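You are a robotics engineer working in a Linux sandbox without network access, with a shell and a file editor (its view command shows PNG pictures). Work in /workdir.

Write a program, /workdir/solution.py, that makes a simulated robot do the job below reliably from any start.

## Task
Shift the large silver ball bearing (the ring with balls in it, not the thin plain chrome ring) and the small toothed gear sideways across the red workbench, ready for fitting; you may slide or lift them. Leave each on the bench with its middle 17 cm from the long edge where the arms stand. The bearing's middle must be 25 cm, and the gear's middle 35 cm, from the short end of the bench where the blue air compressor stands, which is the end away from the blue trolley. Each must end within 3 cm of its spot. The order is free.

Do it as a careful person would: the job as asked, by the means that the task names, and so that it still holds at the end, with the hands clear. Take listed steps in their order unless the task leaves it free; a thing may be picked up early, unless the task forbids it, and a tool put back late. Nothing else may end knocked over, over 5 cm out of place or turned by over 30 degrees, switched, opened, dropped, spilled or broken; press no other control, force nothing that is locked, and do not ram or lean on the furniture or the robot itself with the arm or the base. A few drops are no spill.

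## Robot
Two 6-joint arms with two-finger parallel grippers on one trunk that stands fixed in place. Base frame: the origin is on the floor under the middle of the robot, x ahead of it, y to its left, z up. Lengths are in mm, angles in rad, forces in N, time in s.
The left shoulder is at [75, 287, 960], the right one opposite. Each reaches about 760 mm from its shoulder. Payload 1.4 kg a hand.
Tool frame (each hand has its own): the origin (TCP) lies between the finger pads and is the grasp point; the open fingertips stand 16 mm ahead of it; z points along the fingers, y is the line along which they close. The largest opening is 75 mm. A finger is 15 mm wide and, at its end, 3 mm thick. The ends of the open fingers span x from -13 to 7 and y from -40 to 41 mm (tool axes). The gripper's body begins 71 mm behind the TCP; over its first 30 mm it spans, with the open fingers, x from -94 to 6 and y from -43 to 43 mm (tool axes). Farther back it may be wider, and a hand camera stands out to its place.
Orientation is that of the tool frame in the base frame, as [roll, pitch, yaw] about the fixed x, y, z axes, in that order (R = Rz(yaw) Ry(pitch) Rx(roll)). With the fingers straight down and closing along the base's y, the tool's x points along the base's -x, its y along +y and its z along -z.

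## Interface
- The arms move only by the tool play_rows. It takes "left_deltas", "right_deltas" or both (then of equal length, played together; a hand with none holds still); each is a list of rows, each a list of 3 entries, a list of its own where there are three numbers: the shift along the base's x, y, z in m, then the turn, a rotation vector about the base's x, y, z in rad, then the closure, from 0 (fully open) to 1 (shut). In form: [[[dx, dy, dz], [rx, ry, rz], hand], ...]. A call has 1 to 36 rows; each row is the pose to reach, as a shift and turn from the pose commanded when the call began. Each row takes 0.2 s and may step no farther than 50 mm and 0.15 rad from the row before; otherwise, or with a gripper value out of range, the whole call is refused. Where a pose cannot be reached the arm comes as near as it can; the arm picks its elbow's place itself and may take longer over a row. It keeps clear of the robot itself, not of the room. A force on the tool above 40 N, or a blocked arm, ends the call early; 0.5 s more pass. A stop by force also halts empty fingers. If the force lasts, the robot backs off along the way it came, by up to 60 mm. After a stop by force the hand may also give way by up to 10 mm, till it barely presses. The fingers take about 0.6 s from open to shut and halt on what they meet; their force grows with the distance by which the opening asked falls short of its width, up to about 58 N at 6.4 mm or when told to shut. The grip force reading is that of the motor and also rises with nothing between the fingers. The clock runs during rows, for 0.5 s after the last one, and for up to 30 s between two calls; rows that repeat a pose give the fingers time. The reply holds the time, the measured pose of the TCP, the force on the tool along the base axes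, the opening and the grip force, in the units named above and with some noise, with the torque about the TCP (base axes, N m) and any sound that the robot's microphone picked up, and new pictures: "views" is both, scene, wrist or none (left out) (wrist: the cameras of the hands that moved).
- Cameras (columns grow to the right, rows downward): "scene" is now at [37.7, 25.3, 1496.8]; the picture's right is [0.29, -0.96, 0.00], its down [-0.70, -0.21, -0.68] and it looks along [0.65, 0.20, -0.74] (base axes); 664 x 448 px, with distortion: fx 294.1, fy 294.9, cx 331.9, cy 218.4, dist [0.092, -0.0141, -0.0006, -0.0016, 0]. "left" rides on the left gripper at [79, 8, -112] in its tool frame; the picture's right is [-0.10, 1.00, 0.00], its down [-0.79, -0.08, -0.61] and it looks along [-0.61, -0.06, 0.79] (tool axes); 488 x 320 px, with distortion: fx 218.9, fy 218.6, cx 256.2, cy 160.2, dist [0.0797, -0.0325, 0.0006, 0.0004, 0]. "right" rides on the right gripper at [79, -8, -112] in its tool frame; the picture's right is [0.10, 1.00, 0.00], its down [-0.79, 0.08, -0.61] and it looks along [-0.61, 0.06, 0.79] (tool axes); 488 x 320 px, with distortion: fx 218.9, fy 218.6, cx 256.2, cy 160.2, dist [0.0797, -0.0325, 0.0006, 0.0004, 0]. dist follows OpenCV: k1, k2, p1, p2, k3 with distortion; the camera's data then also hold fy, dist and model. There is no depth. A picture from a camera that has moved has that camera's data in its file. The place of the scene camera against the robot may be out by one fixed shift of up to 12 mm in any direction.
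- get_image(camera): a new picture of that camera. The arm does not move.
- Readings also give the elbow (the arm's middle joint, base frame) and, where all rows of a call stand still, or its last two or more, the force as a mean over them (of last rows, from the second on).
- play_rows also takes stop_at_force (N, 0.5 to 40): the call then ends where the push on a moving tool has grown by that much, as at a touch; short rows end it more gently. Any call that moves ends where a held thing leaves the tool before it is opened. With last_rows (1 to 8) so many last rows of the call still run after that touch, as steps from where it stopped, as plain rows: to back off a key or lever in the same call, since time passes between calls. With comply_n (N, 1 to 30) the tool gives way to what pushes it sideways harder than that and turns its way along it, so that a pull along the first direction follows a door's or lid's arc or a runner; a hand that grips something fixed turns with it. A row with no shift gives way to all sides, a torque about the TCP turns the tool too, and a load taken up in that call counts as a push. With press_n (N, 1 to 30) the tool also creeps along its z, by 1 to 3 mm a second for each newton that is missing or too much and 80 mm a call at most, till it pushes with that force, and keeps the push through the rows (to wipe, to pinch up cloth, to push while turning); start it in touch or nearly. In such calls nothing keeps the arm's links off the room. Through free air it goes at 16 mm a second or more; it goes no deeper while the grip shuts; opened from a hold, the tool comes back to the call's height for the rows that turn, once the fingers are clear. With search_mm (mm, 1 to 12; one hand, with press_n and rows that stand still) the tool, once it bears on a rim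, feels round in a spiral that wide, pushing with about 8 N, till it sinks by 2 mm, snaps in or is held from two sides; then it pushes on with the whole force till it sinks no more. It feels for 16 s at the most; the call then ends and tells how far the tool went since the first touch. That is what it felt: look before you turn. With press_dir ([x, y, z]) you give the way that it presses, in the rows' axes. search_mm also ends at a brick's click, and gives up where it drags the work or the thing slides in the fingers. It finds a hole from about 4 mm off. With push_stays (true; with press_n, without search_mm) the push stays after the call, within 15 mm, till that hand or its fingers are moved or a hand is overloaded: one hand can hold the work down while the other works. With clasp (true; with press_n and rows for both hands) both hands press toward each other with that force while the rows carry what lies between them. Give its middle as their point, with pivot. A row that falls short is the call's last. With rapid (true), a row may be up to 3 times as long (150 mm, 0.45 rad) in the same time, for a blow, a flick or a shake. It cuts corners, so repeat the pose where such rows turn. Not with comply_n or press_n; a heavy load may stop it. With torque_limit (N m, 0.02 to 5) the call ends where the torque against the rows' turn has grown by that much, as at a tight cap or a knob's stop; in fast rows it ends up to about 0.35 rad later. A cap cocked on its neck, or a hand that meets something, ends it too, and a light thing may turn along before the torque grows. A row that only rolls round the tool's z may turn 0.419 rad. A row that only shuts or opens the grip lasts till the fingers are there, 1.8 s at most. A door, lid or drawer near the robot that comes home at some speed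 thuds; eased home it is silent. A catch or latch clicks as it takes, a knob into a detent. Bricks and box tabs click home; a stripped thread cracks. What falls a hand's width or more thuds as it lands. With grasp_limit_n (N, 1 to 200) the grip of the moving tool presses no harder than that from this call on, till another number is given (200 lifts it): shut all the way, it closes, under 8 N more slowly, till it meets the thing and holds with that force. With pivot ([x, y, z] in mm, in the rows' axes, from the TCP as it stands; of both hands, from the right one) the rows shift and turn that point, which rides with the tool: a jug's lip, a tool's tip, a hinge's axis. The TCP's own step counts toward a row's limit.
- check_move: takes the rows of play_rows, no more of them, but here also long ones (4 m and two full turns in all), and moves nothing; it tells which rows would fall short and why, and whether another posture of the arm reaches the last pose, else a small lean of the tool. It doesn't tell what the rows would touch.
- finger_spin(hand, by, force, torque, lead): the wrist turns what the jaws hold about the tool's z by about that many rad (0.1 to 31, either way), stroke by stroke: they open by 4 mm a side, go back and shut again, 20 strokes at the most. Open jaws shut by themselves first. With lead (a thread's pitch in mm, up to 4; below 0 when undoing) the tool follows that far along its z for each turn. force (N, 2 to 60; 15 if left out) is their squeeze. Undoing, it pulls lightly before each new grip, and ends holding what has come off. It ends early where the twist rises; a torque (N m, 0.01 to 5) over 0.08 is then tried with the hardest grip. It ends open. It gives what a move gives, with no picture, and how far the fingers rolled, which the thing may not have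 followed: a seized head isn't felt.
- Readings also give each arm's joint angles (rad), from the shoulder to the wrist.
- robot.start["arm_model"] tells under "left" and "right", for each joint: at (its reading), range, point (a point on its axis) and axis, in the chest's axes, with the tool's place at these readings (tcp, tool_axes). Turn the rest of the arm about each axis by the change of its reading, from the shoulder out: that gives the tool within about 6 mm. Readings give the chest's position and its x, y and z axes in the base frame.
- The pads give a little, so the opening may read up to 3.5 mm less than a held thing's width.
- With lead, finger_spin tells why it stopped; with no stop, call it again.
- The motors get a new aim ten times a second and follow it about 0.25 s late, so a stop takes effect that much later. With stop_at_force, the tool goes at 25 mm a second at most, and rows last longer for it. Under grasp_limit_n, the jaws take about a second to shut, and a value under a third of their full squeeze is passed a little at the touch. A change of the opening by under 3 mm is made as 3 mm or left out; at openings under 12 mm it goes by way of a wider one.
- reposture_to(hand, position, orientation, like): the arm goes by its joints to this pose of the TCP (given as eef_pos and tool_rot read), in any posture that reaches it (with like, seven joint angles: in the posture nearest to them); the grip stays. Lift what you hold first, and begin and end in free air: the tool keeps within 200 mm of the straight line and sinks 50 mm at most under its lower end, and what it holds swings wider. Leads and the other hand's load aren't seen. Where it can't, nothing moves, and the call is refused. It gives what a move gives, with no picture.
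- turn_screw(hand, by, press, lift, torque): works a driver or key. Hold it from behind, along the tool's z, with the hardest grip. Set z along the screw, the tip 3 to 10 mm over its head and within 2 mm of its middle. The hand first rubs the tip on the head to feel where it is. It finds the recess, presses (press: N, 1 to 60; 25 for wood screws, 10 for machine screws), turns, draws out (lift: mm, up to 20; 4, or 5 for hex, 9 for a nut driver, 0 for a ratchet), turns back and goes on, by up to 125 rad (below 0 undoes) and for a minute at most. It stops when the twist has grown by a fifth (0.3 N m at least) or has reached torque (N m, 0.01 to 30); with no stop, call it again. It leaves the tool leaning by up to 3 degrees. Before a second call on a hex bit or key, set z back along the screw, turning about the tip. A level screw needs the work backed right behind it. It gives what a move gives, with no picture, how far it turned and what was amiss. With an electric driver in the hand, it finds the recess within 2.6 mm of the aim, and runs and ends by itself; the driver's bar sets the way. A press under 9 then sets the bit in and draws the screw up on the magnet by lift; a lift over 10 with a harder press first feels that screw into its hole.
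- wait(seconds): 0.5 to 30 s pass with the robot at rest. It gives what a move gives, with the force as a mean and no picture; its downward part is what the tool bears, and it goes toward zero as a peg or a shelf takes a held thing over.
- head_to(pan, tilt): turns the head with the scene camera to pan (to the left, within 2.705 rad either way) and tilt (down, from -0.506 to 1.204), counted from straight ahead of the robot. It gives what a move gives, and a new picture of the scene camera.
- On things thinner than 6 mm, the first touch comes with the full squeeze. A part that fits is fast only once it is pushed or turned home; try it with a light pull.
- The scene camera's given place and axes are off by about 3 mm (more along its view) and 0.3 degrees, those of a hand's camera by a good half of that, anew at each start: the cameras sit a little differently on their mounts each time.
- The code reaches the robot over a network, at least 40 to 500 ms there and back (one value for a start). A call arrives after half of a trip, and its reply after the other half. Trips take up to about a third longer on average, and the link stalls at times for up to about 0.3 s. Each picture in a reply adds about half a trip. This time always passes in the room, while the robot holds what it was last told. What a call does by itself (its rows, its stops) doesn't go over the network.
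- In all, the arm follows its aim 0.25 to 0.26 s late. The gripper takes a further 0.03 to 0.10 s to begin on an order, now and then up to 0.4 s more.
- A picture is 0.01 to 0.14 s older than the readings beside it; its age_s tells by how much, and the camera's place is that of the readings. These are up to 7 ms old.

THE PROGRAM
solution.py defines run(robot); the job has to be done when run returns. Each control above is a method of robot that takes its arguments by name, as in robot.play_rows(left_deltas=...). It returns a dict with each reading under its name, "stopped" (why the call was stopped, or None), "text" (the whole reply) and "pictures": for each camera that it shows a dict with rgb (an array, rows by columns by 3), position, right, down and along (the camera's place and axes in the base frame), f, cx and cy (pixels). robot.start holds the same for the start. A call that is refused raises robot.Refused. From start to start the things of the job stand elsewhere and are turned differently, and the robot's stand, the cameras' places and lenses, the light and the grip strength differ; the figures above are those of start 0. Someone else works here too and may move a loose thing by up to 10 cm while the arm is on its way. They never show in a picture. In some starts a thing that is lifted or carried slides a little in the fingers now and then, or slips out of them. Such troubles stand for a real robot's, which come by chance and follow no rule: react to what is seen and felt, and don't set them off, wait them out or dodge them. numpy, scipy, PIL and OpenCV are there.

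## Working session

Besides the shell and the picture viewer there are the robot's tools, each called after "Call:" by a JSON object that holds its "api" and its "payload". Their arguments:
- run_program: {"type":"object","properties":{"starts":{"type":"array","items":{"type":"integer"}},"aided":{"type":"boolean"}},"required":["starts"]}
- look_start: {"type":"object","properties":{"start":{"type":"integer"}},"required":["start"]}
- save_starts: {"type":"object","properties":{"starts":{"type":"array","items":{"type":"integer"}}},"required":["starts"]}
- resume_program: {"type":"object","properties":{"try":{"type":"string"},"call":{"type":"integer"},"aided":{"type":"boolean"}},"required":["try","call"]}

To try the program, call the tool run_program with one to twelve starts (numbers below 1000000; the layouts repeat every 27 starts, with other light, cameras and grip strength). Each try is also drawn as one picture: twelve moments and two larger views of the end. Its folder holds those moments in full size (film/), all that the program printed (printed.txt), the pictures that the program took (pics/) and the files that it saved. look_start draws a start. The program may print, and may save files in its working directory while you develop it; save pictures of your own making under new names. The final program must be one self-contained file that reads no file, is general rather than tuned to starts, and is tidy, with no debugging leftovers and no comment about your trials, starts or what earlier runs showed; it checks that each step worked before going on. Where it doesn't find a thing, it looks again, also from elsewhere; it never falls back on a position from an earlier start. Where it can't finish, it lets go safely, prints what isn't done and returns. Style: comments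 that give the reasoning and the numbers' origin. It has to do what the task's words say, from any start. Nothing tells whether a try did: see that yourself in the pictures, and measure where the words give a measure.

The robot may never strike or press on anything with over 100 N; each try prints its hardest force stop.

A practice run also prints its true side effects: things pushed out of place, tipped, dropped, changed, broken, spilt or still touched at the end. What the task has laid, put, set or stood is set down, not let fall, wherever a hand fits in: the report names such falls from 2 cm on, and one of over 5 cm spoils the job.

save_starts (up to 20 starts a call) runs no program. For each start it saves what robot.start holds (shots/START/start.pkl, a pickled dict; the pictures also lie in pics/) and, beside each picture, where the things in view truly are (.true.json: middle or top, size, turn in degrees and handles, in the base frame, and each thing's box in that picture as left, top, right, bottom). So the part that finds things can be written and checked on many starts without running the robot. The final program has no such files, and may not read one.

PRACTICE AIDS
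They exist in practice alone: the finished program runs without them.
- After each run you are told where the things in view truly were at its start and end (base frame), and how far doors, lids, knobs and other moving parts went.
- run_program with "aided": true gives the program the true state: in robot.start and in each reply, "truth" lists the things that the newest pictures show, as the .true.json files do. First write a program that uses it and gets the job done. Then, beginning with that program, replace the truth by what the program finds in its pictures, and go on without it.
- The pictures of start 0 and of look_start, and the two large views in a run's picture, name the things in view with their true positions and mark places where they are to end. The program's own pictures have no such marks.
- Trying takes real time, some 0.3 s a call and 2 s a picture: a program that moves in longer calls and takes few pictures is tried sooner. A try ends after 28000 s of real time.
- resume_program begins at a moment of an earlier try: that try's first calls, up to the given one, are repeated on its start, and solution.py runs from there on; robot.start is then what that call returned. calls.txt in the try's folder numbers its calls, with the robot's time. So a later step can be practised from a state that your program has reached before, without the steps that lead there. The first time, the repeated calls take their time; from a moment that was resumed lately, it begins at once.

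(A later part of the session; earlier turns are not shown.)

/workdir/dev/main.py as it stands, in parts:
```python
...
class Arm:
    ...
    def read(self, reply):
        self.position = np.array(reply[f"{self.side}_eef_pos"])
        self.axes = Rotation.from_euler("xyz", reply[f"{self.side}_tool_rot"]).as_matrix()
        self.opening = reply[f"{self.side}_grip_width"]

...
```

```bash
cd /workdir && cut -c1-170 runs/007_start0/notes.txt
```

```text
   #1 t4.3 l n18 d[-49.0, 422.0, -11.0] p[210.1, 515.1, 1010.8] F[1.3, 0.1, -0.2] w75.0 g0.1  
   #2 t7.4 r n12 d[-52.0, -51.0, -8.0] p[210.9, -512.5, 1010.1] F[2.8, -1.1, 1.5] w75.0 g0.1  
SURVEY corner [280.0, 497.0] bearing [444.0, -140.0] miss 387 gear [524.0, -252.0] miss 406
PLAN bearing right lean 20 twist 0 [[444.0, -140.0], [442.0, -90.0], [440.0, -40.0]]
   #4 t14.0 r n17 d[204.0, 360.0, -58.0] p[410.6, -155.7, 951.6] F[-5.6, -3.5, -1.3] w75.0 g0.0  
  sight 0.93 top [456.8, -146.4, 866.2] skew [-0.8, 1.9, 0.3] rel [44.3, 8.4, -78.7] tip 82.0
   #6 t16.3 r n5 d[41.0, 5.0, -58.0] p[451.0, -147.9, 894.0] F[-2.9, -0.6, 0.1] w75.0 g0.1  
  sight 0.85 top [455.6, -144.1, 866.8] skew [-1.8, 2.1, 0.6] rel [2.7, 2.9, -20.6] tip 23.9
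   #8 t17.7 r n1 d[-1.0, 2.0, 0.0] p[452.4, -146.9, 894.7] F[1.6, -0.9, 0.7] w75.0 g0.1  
   #9 t20.0 r n8 d[0.0, 0.0, -33.0] p[455.6, -145.2, 870.7] F[2.1, 0.2, 6.0] w75.0 g0.1  
  sight 0.84 top [456.0, -141.9, 866.1] skew [-1.5, 2.6, 0.5] rel [-1.6, 2.5, 2.1] tip 1.2
   #11 t23.6 r n6 d[0.0, 0.0, 0.0] p[454.3, -142.8, 870.2] F[-0.4, -0.3, 3.5] w46.0 g26.4  
   #12 t25.3 r n5 d[0.0, 0.0, 30.0] p[448.7, -146.2, 880.6] F[-0.5, -0.8, -2.0] w46.0 g26.5  
   #13 t26.8 r n4 d[-1.0, 52.0, 2.0] p[448.2, -95.4, 890.0] F[-3.4, -2.2, -1.3] w46.0 g26.2  
   #14 t28.4 r n4 d[-2.0, 50.0, -3.0] p[448.9, -44.8, 887.1] F[-5.0, -3.0, -1.3] w46.0 g26.8  
   #15 t30.5 r n7 d[0.0, 0.0, -29.0] p[449.4, -44.1, 871.5] F[3.7, 1.9, 6.1] w46.0 g27.1  
   #16 t32.6 r n6 d[0.0, 0.0, 0.0] p[455.0, -50.1, 872.9] F[4.1, 0.2, 6.4] w74.8 g0.1  
   #17 t34.7 r n7 d[-28.0, -16.0, 89.0] p[422.5, -62.1, 942.2] F[4.5, 2.3, 0.0] w75.0 g0.0  
   #18 t42.1 r n33 d[-213.0, -453.0, 61.0] p[210.8, -514.8, 1010.8] F[-0.6, 0.6, -0.8] w75.0 g0.1  
SURVEY corner [280.0, 498.0] bearing [441.0, -46.0] miss 294 gear [524.0, -252.0] miss 406
PLAN bearing left lean 20 twist 0 [[441.0, -46.0], [446.0, 100.0], [450.0, 247.0]]
   #20 t49.3 l n23 d[207.0, -537.0, -58.0] p[417.0, -22.5, 953.7] F[-8.7, 8.1, -4.0] w75.0 g0.1  
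  sight 0.93 top [450.8, -63.1, 871.7] skew [0.9, 2.3, -0.3] rel [32.2, -39.0, -75.4] tip 78.6
   #22 t51.5 l n5 d[32.0, -37.0, -53.0] p[450.9, -60.4, 902.5] F[-5.5, 5.7, -1.9] w75.0 g0.2  
  sight 0.93 top [449.8, -63.8, 872.2] skew [1.0, 2.7, -0.4] rel [-2.7, -1.9, -23.6] tip 26.9
   #24 t52.8 l n1 d[-1.0, -1.0, 0.0] p[450.5, -62.2, 903.4] F[2.5, -2.4, 1.4] w75.0 g0.1  
   #25 t55.1 l n8 d[0.0, 0.0, -33.0] p[448.4, -60.5, 875.1] F[4.7, -3.2, 6.0] w75.0 g0.1  
  sight 0.92 top [449.9, -65.0, 871.1] skew [0.7, 3.3, -0.3] rel [0.0, -3.2, 2.7] tip 0.6
   #27 t58.6 l n6 d[0.0, 0.0, 0.0] p[449.2, -62.2, 875.3] F[-3.5, 4.3, 2.3] w46.2 g27.1  
   #28 t60.4 l n5 d[0.0, 0.0, 30.0] p[447.7, -60.4, 892.5] F[-8.6, 7.1, -3.1] w46.2 g27.5  
   #29 t62.1 l n5 d[2.0, 72.0, -2.0] p[448.2, 9.7, 882.9] F[9.1, -8.0, -0.9] w46.2 g27.6  
   #30 t63.8 l n5 d[2.0, 73.0, 4.0] p[450.0, 82.4, 888.3] F[4.8, -3.2, -0.8] w46.2 g27.1  
   #31 t65.6 l n5 d[2.0, 73.0, 1.0] p[451.0, 156.3, 889.8] F[6.6, -2.0, -0.4] w46.2 g27.4  
   #32 t67.3 l n5 d[2.0, 73.0, -0.0] p[455.3, 228.7, 890.8] F[5.0, -1.0, -1.2] w46.2 g26.8  
   #33 t69.7 l n8 d[0.0, 0.0, -32.0] p[456.3, 228.2, 870.7] F[-0.1, -0.2, 2.4] w46.2 g27.3  
   #34 t71.0 l n3 d[0.0, 0.0, -4.0] p[456.4, 228.4, 870.5] F[-0.4, -0.8, 4.1] w46.2 g26.9  
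   #35 t73.5 l n6 d[0.0, 0.0, 0.0] p[455.3, 219.7, 871.6] F[-0.4, -3.1, 5.5] w74.8 g0.1  
   #36 t75.7 l n7 d[-32.0, 3.0, 89.0] p[423.3, 230.4, 943.8] F[-0.8, 1.2, -2.7] w75.0 g0.0  
   #37 t79.5 l n15 d[-215.0, 281.0, 59.0] p[208.1, 512.3, 1008.0] F[-1.0, -2.7, -3.1] w75.0 g0.2  
SURVEY corner [280.0, 498.0] bearing [445.0, 232.0] miss 17 gear [524.0, -252.0] miss 406
PLAN bearing left lean 20 twist 0 [[445.0, 232.0], [448.0, 240.0], [450.0, 248.0]]
   #39 t85.1 l n15 d[203.0, -277.0, -58.0] p[411.2, 236.8, 955.2] F[-2.0, 0.3, 0.9] w75.0 g0.2  
  sight 0.92 top [458.8, 227.0, 868.2] skew [1.3, 1.8, -0.5] rel [45.4, -9.3, -80.4] tip 83.6
   #41 t87.3 l n5 d[44.0, -9.0, -56.0] p[454.2, 229.1, 895.3] F[-4.0, 1.0, 0.1] w75.0 g0.1  
  sight 0.90 top [457.5, 226.1, 867.5] skew [1.5, 2.2, -0.5] rel [1.2, -2.5, -21.1] tip 24.4
   #43 t88.7 l n1 d[-1.0, -1.0, 0.0] p[455.1, 228.0, 896.0] F[-0.1, 0.7, 1.1] w75.0 g0.0  
   #44 t91.0 l n8 d[0.0, 0.0, -35.0] p[457.8, 227.2, 870.8] F[1.3, 1.4, 6.1] w75.0 g0.0  
  sight 0.90 top [457.1, 225.9, 867.1] skew [1.5, 2.6, -0.5] rel [-2.8, -0.9, 3.0] tip 0.3
   #46 t94.6 l n6 d[0.0, 0.0, 0.0] p[458.2, 225.7, 870.6] F[-1.0, 1.3, 4.4] w46.2 g27.6  
   #47 t96.3 l n5 d[0.0, 0.0, 30.0] p[452.1, 226.7, 880.6] F[-0.9, 0.5, -3.1] w46.2 g27.9  
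   #48 t97.5 l n2 d[2.0, 8.0, 2.0] p[452.8, 232.1, 881.6] F[-0.8, -0.2, -3.6] w46.2 g27.7  
   #49 t98.6 l n2 d[2.0, 8.0, 2.0] p[456.4, 241.5, 886.0] F[-0.8, -0.6, -2.8] w46.2 g27.9  
   #50 t100.9 l n8 d[0.0, 0.0, -34.0] p[461.7, 240.2, 870.7] F[1.2, -1.2, 5.6] w46.2 g28.0  
   #51 t103.0 l n6 d[0.0, 0.0, 0.0] p[462.8, 247.3, 871.6] F[1.4, 1.1, 5.2] w74.8 g0.0  
   #52 t105.2 l n7 d[-33.0, 2.0, 89.0] p[427.8, 246.3, 943.1] F[-2.9, 0.8, -2.5] w75.0 g0.1  
   #53 t109.0 l n15 d[-218.0, 269.0, 60.0] p[210.2, 514.3, 1010.7] F[1.0, 1.0, 0.5] w75.0 g0.0  
SURVEY corner [280.0, 498.0] bearing [448.0, 243.0] miss 5 gear [524.0, -252.0] miss 406
PLAN gear right lean 20 twist 0 [[524.0, -252.0], [480.0, -240.0], [440.0, 40.0]]
   #55 t115.2 r n16 d[281.0, 260.0, -58.0] p[486.6, -251.2, 953.3] F[-9.1, -2.1, -3.3] w75.0 g0.1  
  sight 0.94 top [535.6, -260.0, 873.6] skew [-1.2, -0.6, 0.4] rel [46.5, -9.0, -73.2] tip 76.3
   #57 t117.5 r n5 d[42.0, -7.0, -51.0] p[528.7, -260.0, 904.6] F[-8.6, 0.2, -0.3] w75.0 g0.0  
  sight 0.93 top [535.3, -259.8, 871.0] skew [-1.1, -0.9, 0.4] rel [4.1, 0.0, -27.0] tip 30.1
   #59 t118.9 r n1 d[-0.0, 0.0, 0.0] p[528.7, -259.7, 904.6] F[-5.4, -0.1, -1.3] w75.0 g0.1  
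   #60 t121.4 r n9 d[0.0, 0.0, -37.0] p[533.6, -260.2, 872.0] F[0.8, 1.0, 2.2] w75.0 g0.1  
   #61 t122.8 r n3 d[0.0, 0.0, -4.0] p[533.4, -260.0, 869.8] F[1.8, 0.2, 3.0] w75.0 g0.1  
  sight 0.91 top [534.3, -259.3, 869.6] skew [-1.3, 0.1, 0.5] rel [-1.5, 0.5, 6.3] tip -3.2
   #63 t126.6 r n6 d[0.0, 0.0, 0.0] p[534.2, -259.4, 870.0] F[-1.8, 0.7, 1.9] w40.7 g26.4  
   #64 t128.3 r n5 d[0.0, 0.0, 30.0] p[530.1, -260.4, 884.8] F[-3.3, -0.7, -1.5] w40.7 g26.7  
   #65 t129.8 r n4 d[-45.0, 12.0, -0.0] p[487.5, -248.9, 883.7] F[4.8, 1.2, -0.6] w40.7 g26.2  
   #66 t131.7 r n6 d[-13.0, 93.0, 0.0] p[472.7, -156.2, 891.1] F[-3.5, -1.4, -0.9] w40.7 g26.2  
   #67 t133.7 r n6 d[-13.0, 93.0, -4.0] p[461.2, -63.9, 886.3] F[-2.7, -2.3, -0.2] w40.7 g26.7  
   #68 t135.6 r n6 d[-13.0, 93.0, -1.0] p[449.7, 29.4, 885.7] F[-2.8, -2.5, -0.1] w40.7 g27.0  
   #69 t137.7 r n7 d[0.0, 0.0, -24.0] p[449.9, 30.5, 873.3] F[4.8, 3.7, 6.2] w40.7 g26.4  
   #70 t139.8 r n6 d[0.0, 0.0, 0.0] p[458.6, 21.5, 874.8] F[5.9, 1.4, 6.2] w74.5 g0.0  
   #71 t142.0 r n7 d[-26.0, -20.0, 89.0] p[423.1, 6.5, 940.1] F[0.2, -1.2, -3.0] w74.8 g0.0  
   #72 t149.9 r n36 d[-214.0, -524.0, 61.0] p[210.7, -512.9, 1009.9] F[1.0, -0.6, 0.3] w74.8 g0.1  
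SURVEY corner [280.0, 498.0] bearing [448.0, 243.0] miss 5 gear [445.0, 26.0] miss 121
PLAN gear left lean 20 twist 0 [[445.0, 26.0], [447.0, 87.0], [450.0, 147.0]]
   #74 t156.8 l n21 d[207.0, -470.0, -58.0] p[415.0, 45.0, 953.8] F[-4.7, 4.3, -1.8] w75.0 g0.0  
  sight 0.92 top [453.7, 11.9, 877.9] skew [1.9, 0.2, -0.7] rel [36.8, -31.6, -69.3] tip 72.5
   #76 t159.0 l n5 d[35.0, -30.0, -47.0] p[451.9, 15.8, 908.6] F[-0.7, 2.1, 0.3] w75.0 g0.0  
  sight 0.92 top [453.4, 11.8, 873.8] skew [1.2, 1.2, -0.4] rel [-0.3, -2.8, -28.2] tip 31.4
   #78 t160.4 l n1 d[-0.0, -0.0, 0.0] p[452.7, 14.6, 908.8] F[-7.2, 5.9, -1.6] w75.0 g0.0  
   #79 t162.9 l n9 d[0.0, 0.0, -38.0] p[453.2, 13.5, 874.3] F[0.1, 0.6, 1.1] w75.0 g0.0  
   #80 t164.2 l n3 d[0.0, 0.0, -4.0] p[453.4, 13.7, 874.1] F[0.3, -1.0, 4.4] w75.0 g0.0  
  sight 0.91 top [454.2, 11.3, 871.5] skew [0.7, 2.0, -0.2] rel [-1.1, -1.2, 4.0] tip -0.8
   #82 t168.0 l n6 d[0.0, 0.0, 0.0] p[452.9, 11.1, 873.8] F[0.0, -1.1, 3.3] w40.7 g26.2  
   #83 t169.7 l n5 d[0.0, 0.0, 31.0] p[449.9, 13.9, 890.4] F[-4.4, 2.5, -1.9] w40.7 g26.0  
   #84 t171.3 l n4 d[3.0, 60.0, -2.0] p[453.9, 72.7, 884.6] F[5.6, -3.5, -0.3] w40.7 g25.9  
   #85 t173.0 l n5 d[3.0, 60.0, 2.0] p[454.9, 131.7, 887.7] F[4.0, -2.7, -0.5] w40.7 g25.9  
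   #86 t175.3 l n8 d[0.0, 0.0, -30.0] p[457.7, 131.5, 871.8] F[0.7, -1.1, 3.7] w40.7 g25.8  
   #87 t176.7 l n3 d[0.0, 0.0, -4.0] p[457.8, 131.4, 871.5] F[1.8, -0.7, 5.1] w40.7 g26.0  
   #88 t178.8 l n6 d[0.0, 0.0, 0.0] p[453.1, 120.4, 872.8] F[-1.0, -2.7, 6.3] w74.5 g0.0  
   #89 t180.9 l n7 d[-31.0, 11.0, 89.0] p[424.9, 142.5, 942.3] F[1.0, 0.5, -1.9] w74.8 g0.0  
   #90 t185.2 l n18 d[-218.0, 369.0, 61.0] p[210.3, 514.1, 1009.1] F[3.1, 2.3, 1.2] w74.8 g0.1  
SURVEY corner [280.0, 498.0] bearing [448.0, 243.0] miss 5 gear [447.0, 139.0] miss 9
cpu 6.3
```

View /workdir/runs/007_start0/film.png

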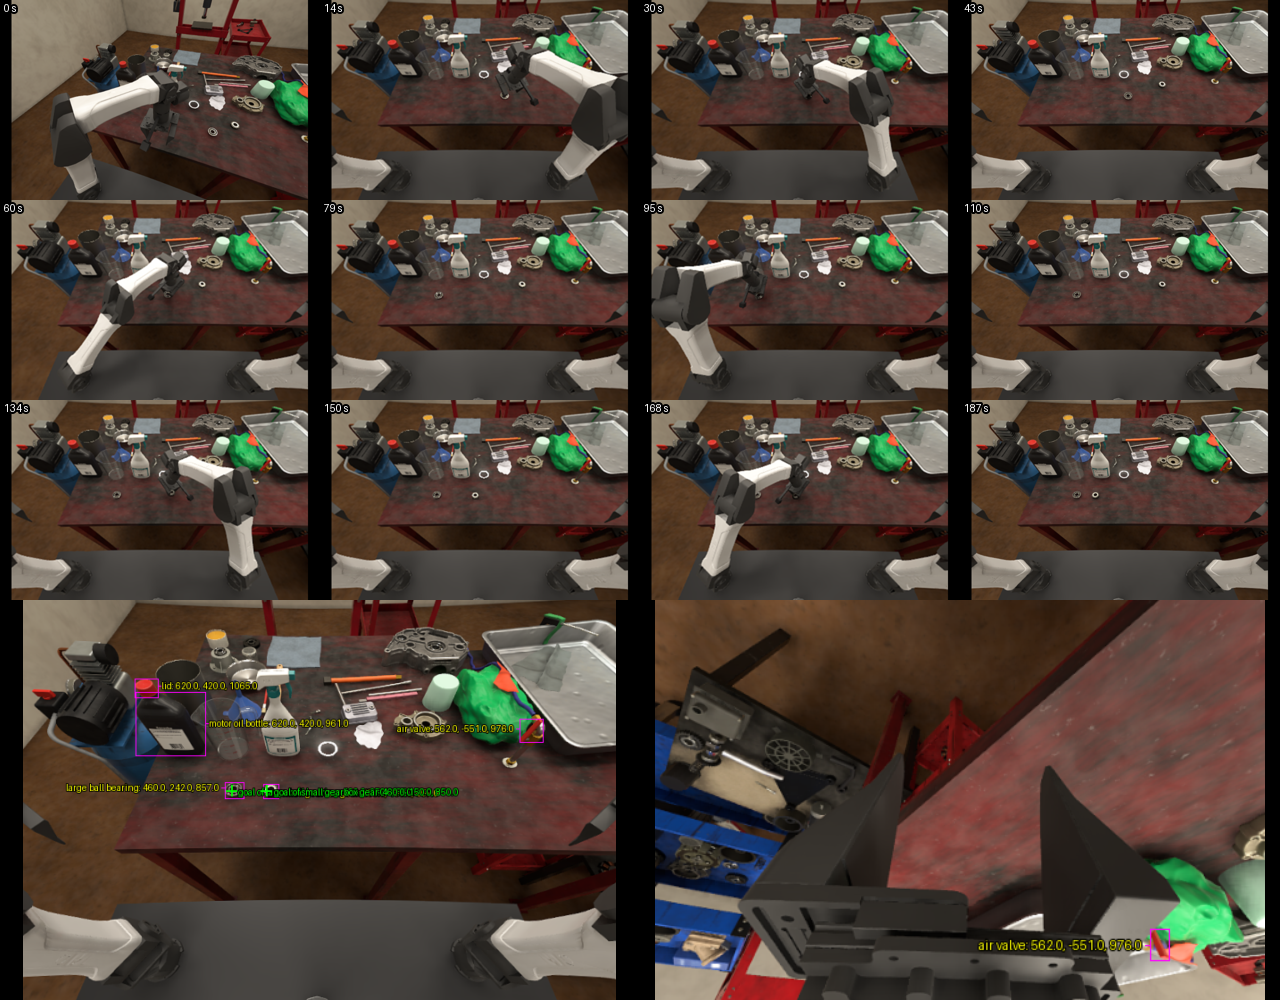

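Call:
{"api": "run_program", "payload": {"starts": [28,29,31,33,34,35,38,39,45,42]}}

```text
start 28: the program ran to its end; ended at 137 s after 74 calls; force stops 0; side effects: none; picture: runs/008_start28/film.png
truly, at the start (base frame, mm): large ball bearing middle [473.0, -352.0, 857.0], turned -29.0 degrees; red workbench top [655.0, -325.0, 850.0], turned 90.0 degrees; small gearbox gear middle [540.0, -180.0, 857.0], turned -95.0 degrees; chrome collar middle [610.0, -80.0, 860.0], turned 90.0 degrees; degreaser spray middle [620.0, 60.0, 985.0], turned 90.0 degrees; degreaser spray trigger middle [620.0, 24.0, 1075.0], turned to -0.0 degrees (shut 0.0, open 20.0); measuring jug middle [630.0, 210.0, 922.0], turned -70.0 degrees; white rag middle [690.0, -219.0, 850.0], its own corners [[751.0, -262.0, 851.0], [727.0, -182.0, 850.0], [648.0, -185.0, 850.0], [630.0, -240.0, 850.0]], 100% lying open
truly, at the end (base frame, mm): large ball bearing middle [452.0, 200.0, 857.0], turned 40.0 degrees; red workbench top [655.0, -325.0, 850.0], turned 90.0 degrees; small gearbox gear middle [459.0, 99.0, 857.0], turned -60.0 degrees; air valve middle [562.0, -601.0, 976.0], turned to 0.0 degrees (shut 0.0, open 90.0); motor oil bottle middle [620.0, 370.0, 961.0], turned 90.0 degrees; lid middle [620.0, 370.0, 1065.0], turned 90.0 degrees
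truly, parts that move: degreaser spray trigger turns from 0 (shut) to 20 (open) degrees: -0 at the start, -0 to -0 on the way, -0 at the end; air valve turns from 0 (shut) to 90 (open) degrees: 0 at the start, 0 to 0 on the way, 0 at the end
Done: the bearing lies 6 mm from its spot.
Done: the gear lies 4 mm from its spot.

start 29: the program ran to its end; ended at 145 s after 78 calls; force stops 0; side effects: none; picture: runs/008_start29/film.png
truly, at the start (base frame, mm): large ball bearing middle [422.0, -260.0, 857.0], turned 2.0 degrees; red workbench top [655.0, -275.0, 850.0], turned 90.0 degrees; small gearbox gear middle [463.0, -349.0, 857.0], turned 54.0 degrees; air valve middle [562.0, -551.0, 976.0], turned to 0.0 degrees (shut 0.0, open 90.0); degreaser spray trigger middle [620.0, 74.0, 1075.0], turned to -0.0 degrees (shut 0.0, open 20.0); degreaser spray middle [620.0, 110.0, 985.0], turned 90.0 degrees; chrome collar middle [610.0, -30.0, 860.0], turned 90.0 degrees; measuring jug middle [630.0, 260.0, 922.0], turned -70.0 degrees
truly, at the end (base frame, mm): large ball bearing middle [454.0, 237.0, 857.0], turned 61.0 degrees; red workbench top [655.0, -275.0, 850.0], turned 90.0 degrees; small gearbox gear middle [453.0, 138.0, 857.0], turned 118.0 degrees; air valve middle [562.0, -551.0, 976.0], turned to 0.0 degrees (shut 0.0, open 90.0); motor oil bottle middle [620.0, 420.0, 961.0], turned 90.0 degrees; lid middle [620.0, 420.0, 1065.0], turned 90.0 degrees
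truly, parts that move: air valve turns from 0 (shut) to 90 (open) degrees: 0 at the start, 0 to 0 on the way, 0 at the end; degreaser spray trigger turns from 0 (shut) to 20 (open) degrees: -0 at the start, -0 to -0 on the way, -0 at the end
Done: the bearing lies 15 mm from its spot.
Done: the gear lies 12 mm from its spot.

start 31: the program ran to its end; ended at 142 s after 75 calls; force stops 0; side effects: none; picture: runs/008_start31/film.png
truly, at the start (base frame, mm): large ball bearing middle [446.0, -252.0, 857.0], turned -84.0 degrees; red workbench top [655.0, -275.0, 850.0], turned 90.0 degrees; small gearbox gear middle [532.0, -223.0, 857.0], turned -107.0 degrees; air valve middle [562.0, -551.0, 976.0], turned to 0.0 degrees (shut 0.0, open 90.0); degreaser spray trigger middle [620.0, 74.0, 1075.0], turned to -0.0 degrees (shut 0.0, open 20.0); degreaser spray middle [620.0, 110.0, 985.0], turned 90.0 degrees; chrome collar middle [610.0, -30.0, 860.0], turned 90.0 degrees; measuring jug middle [630.0, 260.0, 922.0], turned -70.0 degrees
truly, at the end (base frame, mm): large ball bearing middle [457.0, 239.0, 857.0], turned -26.0 degrees; red workbench top [655.0, -275.0, 850.0], turned 90.0 degrees; small gearbox gear middle [457.0, 142.0, 857.0], turned -63.0 degrees; air valve middle [562.0, -551.0, 976.0], turned to 0.0 degrees (shut 0.0, open 90.0); lid middle [620.0, 420.0, 1065.0], turned 90.0 degrees; motor oil bottle middle [620.0, 420.0, 961.0], turned 90.0 degrees
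truly, parts that move: air valve turns from 0 (shut) to 90 (open) degrees: 0 at the start, 0 to 0 on the way, 0 at the end; degreaser spray trigger turns from 0 (shut) to 20 (open) degrees: -0 at the start, -0 to -0 on the way, -0 at the end
Done: the bearing lies 10 mm from its spot.
Done: the gear lies 7 mm from its spot.

start 33: the program ran to its end; ended at 146 s after 75 calls; force stops 0; side effects: none; picture: runs/008_start33/film.png
truly, at the start (base frame, mm): large ball bearing middle [378.0, -254.0, 857.0], turned -68.0 degrees; red workbench top [705.0, -375.0, 850.0], turned 90.0 degrees; small gearbox gear middle [452.0, -341.0, 857.0], turned 178.0 degrees; chrome collar middle [660.0, -130.0, 860.0], turned 90.0 degrees; degreaser spray trigger middle [670.0, -27.0, 1075.0], turned to -0.0 degrees (shut 0.0, open 20.0); degreaser spray middle [670.0, 10.0, 985.0], turned 90.0 degrees; measuring jug middle [680.0, 160.0, 922.0], turned -70.0 degrees
truly, at the end (base frame, mm): large ball bearing middle [507.0, 137.0, 857.0], turned -22.0 degrees; red workbench top [705.0, -375.0, 850.0], turned 90.0 degrees; small gearbox gear middle [506.0, 38.0, 857.0], turned -132.0 degrees; air valve middle [612.0, -651.0, 976.0], turned to 0.0 degrees (shut 0.0, open 90.0)
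truly, parts that move: degreaser spray trigger turns from 0 (shut) to 20 (open) degrees: -0 at the start, -0 to -0 on the way, -0 at the end; air valve turns from 0 (shut) to 90 (open) degrees: 0 at the start, 0 to 0 on the way, 0 at the end
Done: the bearing lies 11 mm from its spot.
Done: the gear lies 8 mm from its spot.

start 34: the program ran to its end; ended at 145 s after 76 calls; force stops 0; side effects: none; picture: runs/008_start34/film.png
truly, at the start (base frame, mm): large ball bearing middle [498.0, -341.0, 857.0], turned 147.0 degrees; red workbench top [705.0, -325.0, 850.0], turned 90.0 degrees; small gearbox gear middle [420.0, -328.0, 857.0], turned -159.0 degrees; lid middle [670.0, 370.0, 1065.0], turned 90.0 degrees; motor oil bottle middle [670.0, 370.0, 961.0], turned 90.0 degrees; measuring jug middle [680.0, 210.0, 922.0], turned -70.0 degrees; air valve middle [612.0, -601.0, 976.0], turned to 0.0 degrees (shut 0.0, open 90.0); degreaser spray middle [670.0, 60.0, 985.0], turned 90.0 degrees
truly, at the end (base frame, mm): large ball bearing middle [506.0, 194.0, 857.0], turned -147.0 degrees; red workbench top [705.0, -325.0, 850.0], turned 90.0 degrees; small gearbox gear middle [509.0, 96.0, 857.0], turned -104.0 degrees; air valve middle [612.0, -601.0, 976.0], turned to 0.0 degrees (shut 0.0, open 90.0)
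truly, parts that move: air valve turns from 0 (shut) to 90 (open) degrees: 0 at the start, 0 to 0 on the way, 0 at the end; degreaser spray trigger turns from 0 (shut) to 20 (open) degrees: -0 at the start, -0 to -0 on the way, -0 at the end
Done: the bearing lies 7 mm from its spot.
Done: the gear lies 5 mm from its spot.

start 35: the program ran to its end; ended at 129 s after 57 calls; force stops 0; side effects: none; picture: runs/008_start35/film.png
truly, at the start (base frame, mm): large ball bearing middle [486.0, -265.0, 857.0], turned 12.0 degrees; red workbench top [655.0, -375.0, 850.0], turned 90.0 degrees; small gearbox gear middle [498.0, -359.0, 857.0], turned -69.0 degrees; lid middle [620.0, 320.0, 1065.0], turned 90.0 degrees; motor oil bottle middle [620.0, 320.0, 961.0], turned 90.0 degrees; measuring jug middle [630.0, 160.0, 922.0], turned -70.0 degrees; air valve middle [562.0, -651.0, 976.0], turned to 0.0 degrees (shut 0.0, open 90.0); degreaser spray middle [620.0, 10.0, 985.0], turned 90.0 degrees
truly, at the end (base frame, mm): large ball bearing middle [460.0, 145.0, 857.0], turned 62.0 degrees; red workbench top [655.0, -375.0, 850.0], turned 90.0 degrees; small gearbox gear middle [462.0, 35.0, 857.0], turned -22.0 degrees; air valve middle [562.0, -651.0, 976.0], turned to 0.0 degrees (shut 0.0, open 90.0)
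truly, parts that move: air valve turns from 0 (shut) to 90 (open) degrees: 0 at the start, 0 to 0 on the way, 0 at the end; degreaser spray trigger turns from 0 (shut) to 20 (open) degrees: -0 at the start, -0 to -0 on the way, -0 at the end
Done: the bearing lies 3 mm from its spot.
Done: the gear lies 12 mm from its spot.

start 38: the program ran to its end; ended at 164 s after 74 calls; force stops 0; side effects: none; picture: runs/008_start38/film.png
truly, at the start (base frame, mm): large ball bearing middle [478.0, -350.0, 857.0], turned -45.0 degrees; red workbench top [755.0, -375.0, 850.0], turned 90.0 degrees; small gearbox gear middle [622.0, -380.0, 857.0], turned -119.0 degrees
truly, at the end (base frame, mm): large ball bearing middle [553.0, 149.0, 857.0], turned 17.0 degrees; red workbench top [755.0, -375.0, 850.0], turned 90.0 degrees; small gearbox gear middle [557.0, 46.0, 857.0], turned -70.0 degrees
truly, parts that move: air valve turns from 0 (shut) to 90 (open) degrees: 0 at the start, 0 to 0 on the way, 0 at the end; degreaser spray trigger turns from 0 (shut) to 20 (open) degrees: -0 at the start, -0 to -0 on the way, -0 at the end
Done: the bearing lies 7 mm from its spot.
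Done: the gear lies 4 mm from its spot.

start 39: the program ran to its end; ended at 153 s after 75 calls; force stops 0; side effects: none; picture: runs/008_start39/film.png
truly, at the start (base frame, mm): large ball bearing middle [432.0, -346.0, 857.0], turned 107.0 degrees; red workbench top [705.0, -375.0, 850.0], turned 90.0 degrees; small gearbox gear middle [555.0, -357.0, 857.0], turned -161.0 degrees; lid middle [670.0, 320.0, 1065.0], turned 90.0 degrees; motor oil bottle middle [670.0, 320.0, 961.0], turned 90.0 degrees; measuring jug middle [680.0, 160.0, 922.0], turned -70.0 degrees; air valve middle [612.0, -651.0, 976.0], turned to 0.0 degrees (shut 0.0, open 90.0)
truly, at the end (base frame, mm): large ball bearing middle [507.0, 141.0, 857.0], turned 175.0 degrees; red workbench top [705.0, -375.0, 850.0], turned 90.0 degrees; small gearbox gear middle [505.0, 45.0, 857.0], turned -110.0 degrees; air valve middle [612.0, -651.0, 976.0], turned to 0.0 degrees (shut 0.0, open 90.0)
truly, parts that move: air valve turns from 0 (shut) to 90 (open) degrees: 0 at the start, 0 to 0 on the way, 0 at the end; degreaser spray trigger turns from 0 (shut) to 20 (open) degrees: -0 at the start, -0 to -0 on the way, -0 at the end
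Done: the bearing lies 8 mm from its spot.
Done: the gear lies 5 mm from its spot.

start 45: the program ran to its end; ended at 138 s after 74 calls; force stops 0; side effects: none; picture: runs/008_start45/film.png
truly, at the start (base frame, mm): large ball bearing middle [472.0, -149.0, 857.0], turned -79.0 degrees; red workbench top [655.0, -275.0, 850.0], turned 90.0 degrees; small gearbox gear middle [395.0, -150.0, 857.0], turned 114.0 degrees; degreaser spray middle [620.0, 110.0, 985.0], turned 90.0 degrees; degreaser spray trigger middle [620.0, 73.0, 1075.0], turned to -0.0 degrees (shut 0.0, open 20.0); measuring jug middle [630.0, 260.0, 922.0], turned -70.0 degrees; chrome collar middle [610.0, -30.0, 860.0], turned 90.0 degrees; lid middle [620.0, 420.0, 1065.0], turned 90.0 degrees; motor oil bottle middle [620.0, 420.0, 961.0], turned 90.0 degrees
truly, at the end (base frame, mm): large ball bearing middle [460.0, 238.0, 857.0], turned -33.0 degrees; red workbench top [655.0, -275.0, 850.0], turned 90.0 degrees; small gearbox gear middle [458.0, 136.0, 857.0], turned 147.0 degrees; air valve middle [562.0, -551.0, 976.0], turned to 0.0 degrees (shut 0.0, open 90.0); motor oil bottle middle [620.0, 420.0, 961.0], turned 90.0 degrees; lid middle [620.0, 420.0, 1065.0], turned 90.0 degrees
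truly, parts that move: degreaser spray trigger turns from 0 (shut) to 20 (open) degrees: -0 at the start, -0 to -0 on the way, -0 at the end; air valve turns from 0 (shut) to 90 (open) degrees: 0 at the start, 0 to 0 on the way, 0 at the end
Done: the bearing lies 8 mm from its spot.
Done: the gear lies 8 mm from its spot.

start 42: the program ran to its end; ended at 130 s after 59 calls; force stops 0; side effects: none; picture: runs/008_start42/film.png
truly, at the start (base frame, mm): large ball bearing middle [420.0, -399.0, 857.0], turned -1.0 degrees; red workbench top [655.0, -375.0, 850.0], turned 90.0 degrees; small gearbox gear middle [456.0, -247.0, 857.0], turned 176.0 degrees; lid middle [620.0, 320.0, 1065.0], turned 90.0 degrees; motor oil bottle middle [620.0, 320.0, 961.0], turned 90.0 degrees; measuring jug middle [630.0, 160.0, 922.0], turned -70.0 degrees; air valve middle [562.0, -651.0, 976.0], turned to 0.0 degrees (shut 0.0, open 90.0); degreaser spray middle [620.0, 10.0, 985.0], turned 90.0 degrees
truly, at the end (base frame, mm): large ball bearing middle [454.0, 143.0, 857.0], turned 76.0 degrees; red workbench top [655.0, -375.0, 850.0], turned 90.0 degrees; small gearbox gear middle [468.0, 41.0, 857.0], turned -151.0 degrees; air valve middle [562.0, -651.0, 976.0], turned to 0.0 degrees (shut 0.0, open 90.0)
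truly, parts that move: air valve turns from 0 (shut) to 90 (open) degrees: 0 at the start, 0 to 0 on the way, 0 at the end; degreaser spray trigger turns from 0 (shut) to 20 (open) degrees: -0 at the start, -0 to -0 on the way, -0 at the end
Done: the bearing lies 9 mm from its spot.
Done: the gear lies 12 mm from its spot.
```

```bash
cd /workdir && ls runs/008_start28; cat > dev/summ.py <<'EOF'
import sys,glob,re,pickle,numpy as np
for d in sorted(sum([glob.glob(f'/workdir/runs/{a}*') for a in sys.argv[1:]],[])):
    L=open(d+'/notes.txt').read().split('\n')
    m=[float(l.split()[1]) for l in L if l.startswith('  sight') and 'NONE' not in l]
    none=sum('sight NONE' in l for l in L)
    F=[eval(re.search(r'F(\[.*?\])',l).group(1)) for l in L if l.startswith('   #')]
    F=np.array(F)
    plans=[' '.join(l.split()[1:7]).replace('bearing','B').replace('gear','G').replace(' lean ','/').replace(' twist ','/') for l in L if l.startswith('PLAN')]
    print(d.split('/')[-1],f'minmatch {min(m):.2f} none {none} Fz {F[:,2].max():.0f} Fxy {np.hypot(F[:,0],F[:,1]).max():.0f}',plans)
    # disturbances: a part that changed place without being moved
    prev=None;moved=None
    for l in L:
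        if l.startswith('PLAN') and 'none' not in l: moved=l.split()[1]
        if l.startswith('SURVEY'):
            p={k:np.array(eval(v)) for k,v in re.findall(r'(bearing|gear) (\[.*?\])',l)}
            if len(p)<2: print('   MISSING',l)
            if prev:
                for k in p:
                    if k!=moved and k in prev and np.linalg.norm(p[k]-prev[k])>3: print('   SHIFT',k,prev[k],p[k])
            prev=p
    pr=open(d+'/printed.txt').read().strip().split('\n')
    for l in pr:
        if not l.startswith('Done'): print('   >',l)
EOF
python dev/summ.py 007 008
```

```text
calls.txt
film
film.png
notes.txt
pics
printed.txt
rec.pkl
solution.py
007_start0 minmatch 0.84 none 0 Fz 6 Fxy 12 ['B right/20/0', 'B left/20/0', 'B left/20/0', 'G right/20/0', 'G left/20/0']
007_start16 minmatch 0.87 none 0 Fz 8 Fxy 8 ['B right/20/0', 'B left/20/0', 'G right/20/0', 'G left/20/0']
007_start3 minmatch 0.85 none 0 Fz 7 Fxy 14 ['B right/20/0', 'B left/20/0', 'G right/20/0', 'G left/30/0']
008_start28 minmatch 0.89 none 0 Fz 8 Fxy 11 ['B right/20/0', 'B left/20/0', 'G right/20/0', 'G left/20/0']
008_start29 minmatch 0.91 none 0 Fz 8 Fxy 11 ['B right/20/0', 'B left/20/0', 'G right/20/0', 'G left/20/0']
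008_start31 minmatch 0.85 none 0 Fz 8 Fxy 9 ['B right/20/0', 'B left/25/0', 'G right/20/0', 'G left/20/0']
008_start33 minmatch 0.88 none 0 Fz 8 Fxy 14 ['B right/20/0', 'B left/20/0', 'G right/20/0', 'G left/25/0']
008_start34 minmatch 0.84 none 0 Fz 8 Fxy 10 ['B right/20/0', 'B left/25/0', 'G right/20/0', 'G left/25/0']
008_start35 minmatch 0.86 none 0 Fz 6 Fxy 10 ['B right/20/0', 'B left/20/0', 'G right/25/0']
008_start38 minmatch 0.86 none 0 Fz 6 Fxy 11 ['B right/20/0', 'B left/25/0', 'G right/30/0', 'G left/25/0']
008_start39 minmatch 0.83 none 0 Fz 8 Fxy 9 ['B right/20/0', 'B left/20/0', 'G right/20/0', 'G left/20/0']
008_start42 minmatch 0.85 none 0 Fz 7 Fxy 13 ['B right/20/0', 'B left/25/0', 'G right/25/0']
008_start45 minmatch 0.88 none 0 Fz 7 Fxy 13 ['B right/20/0', 'B left/20/0', 'G right/20/0', 'G left/20/0']
```

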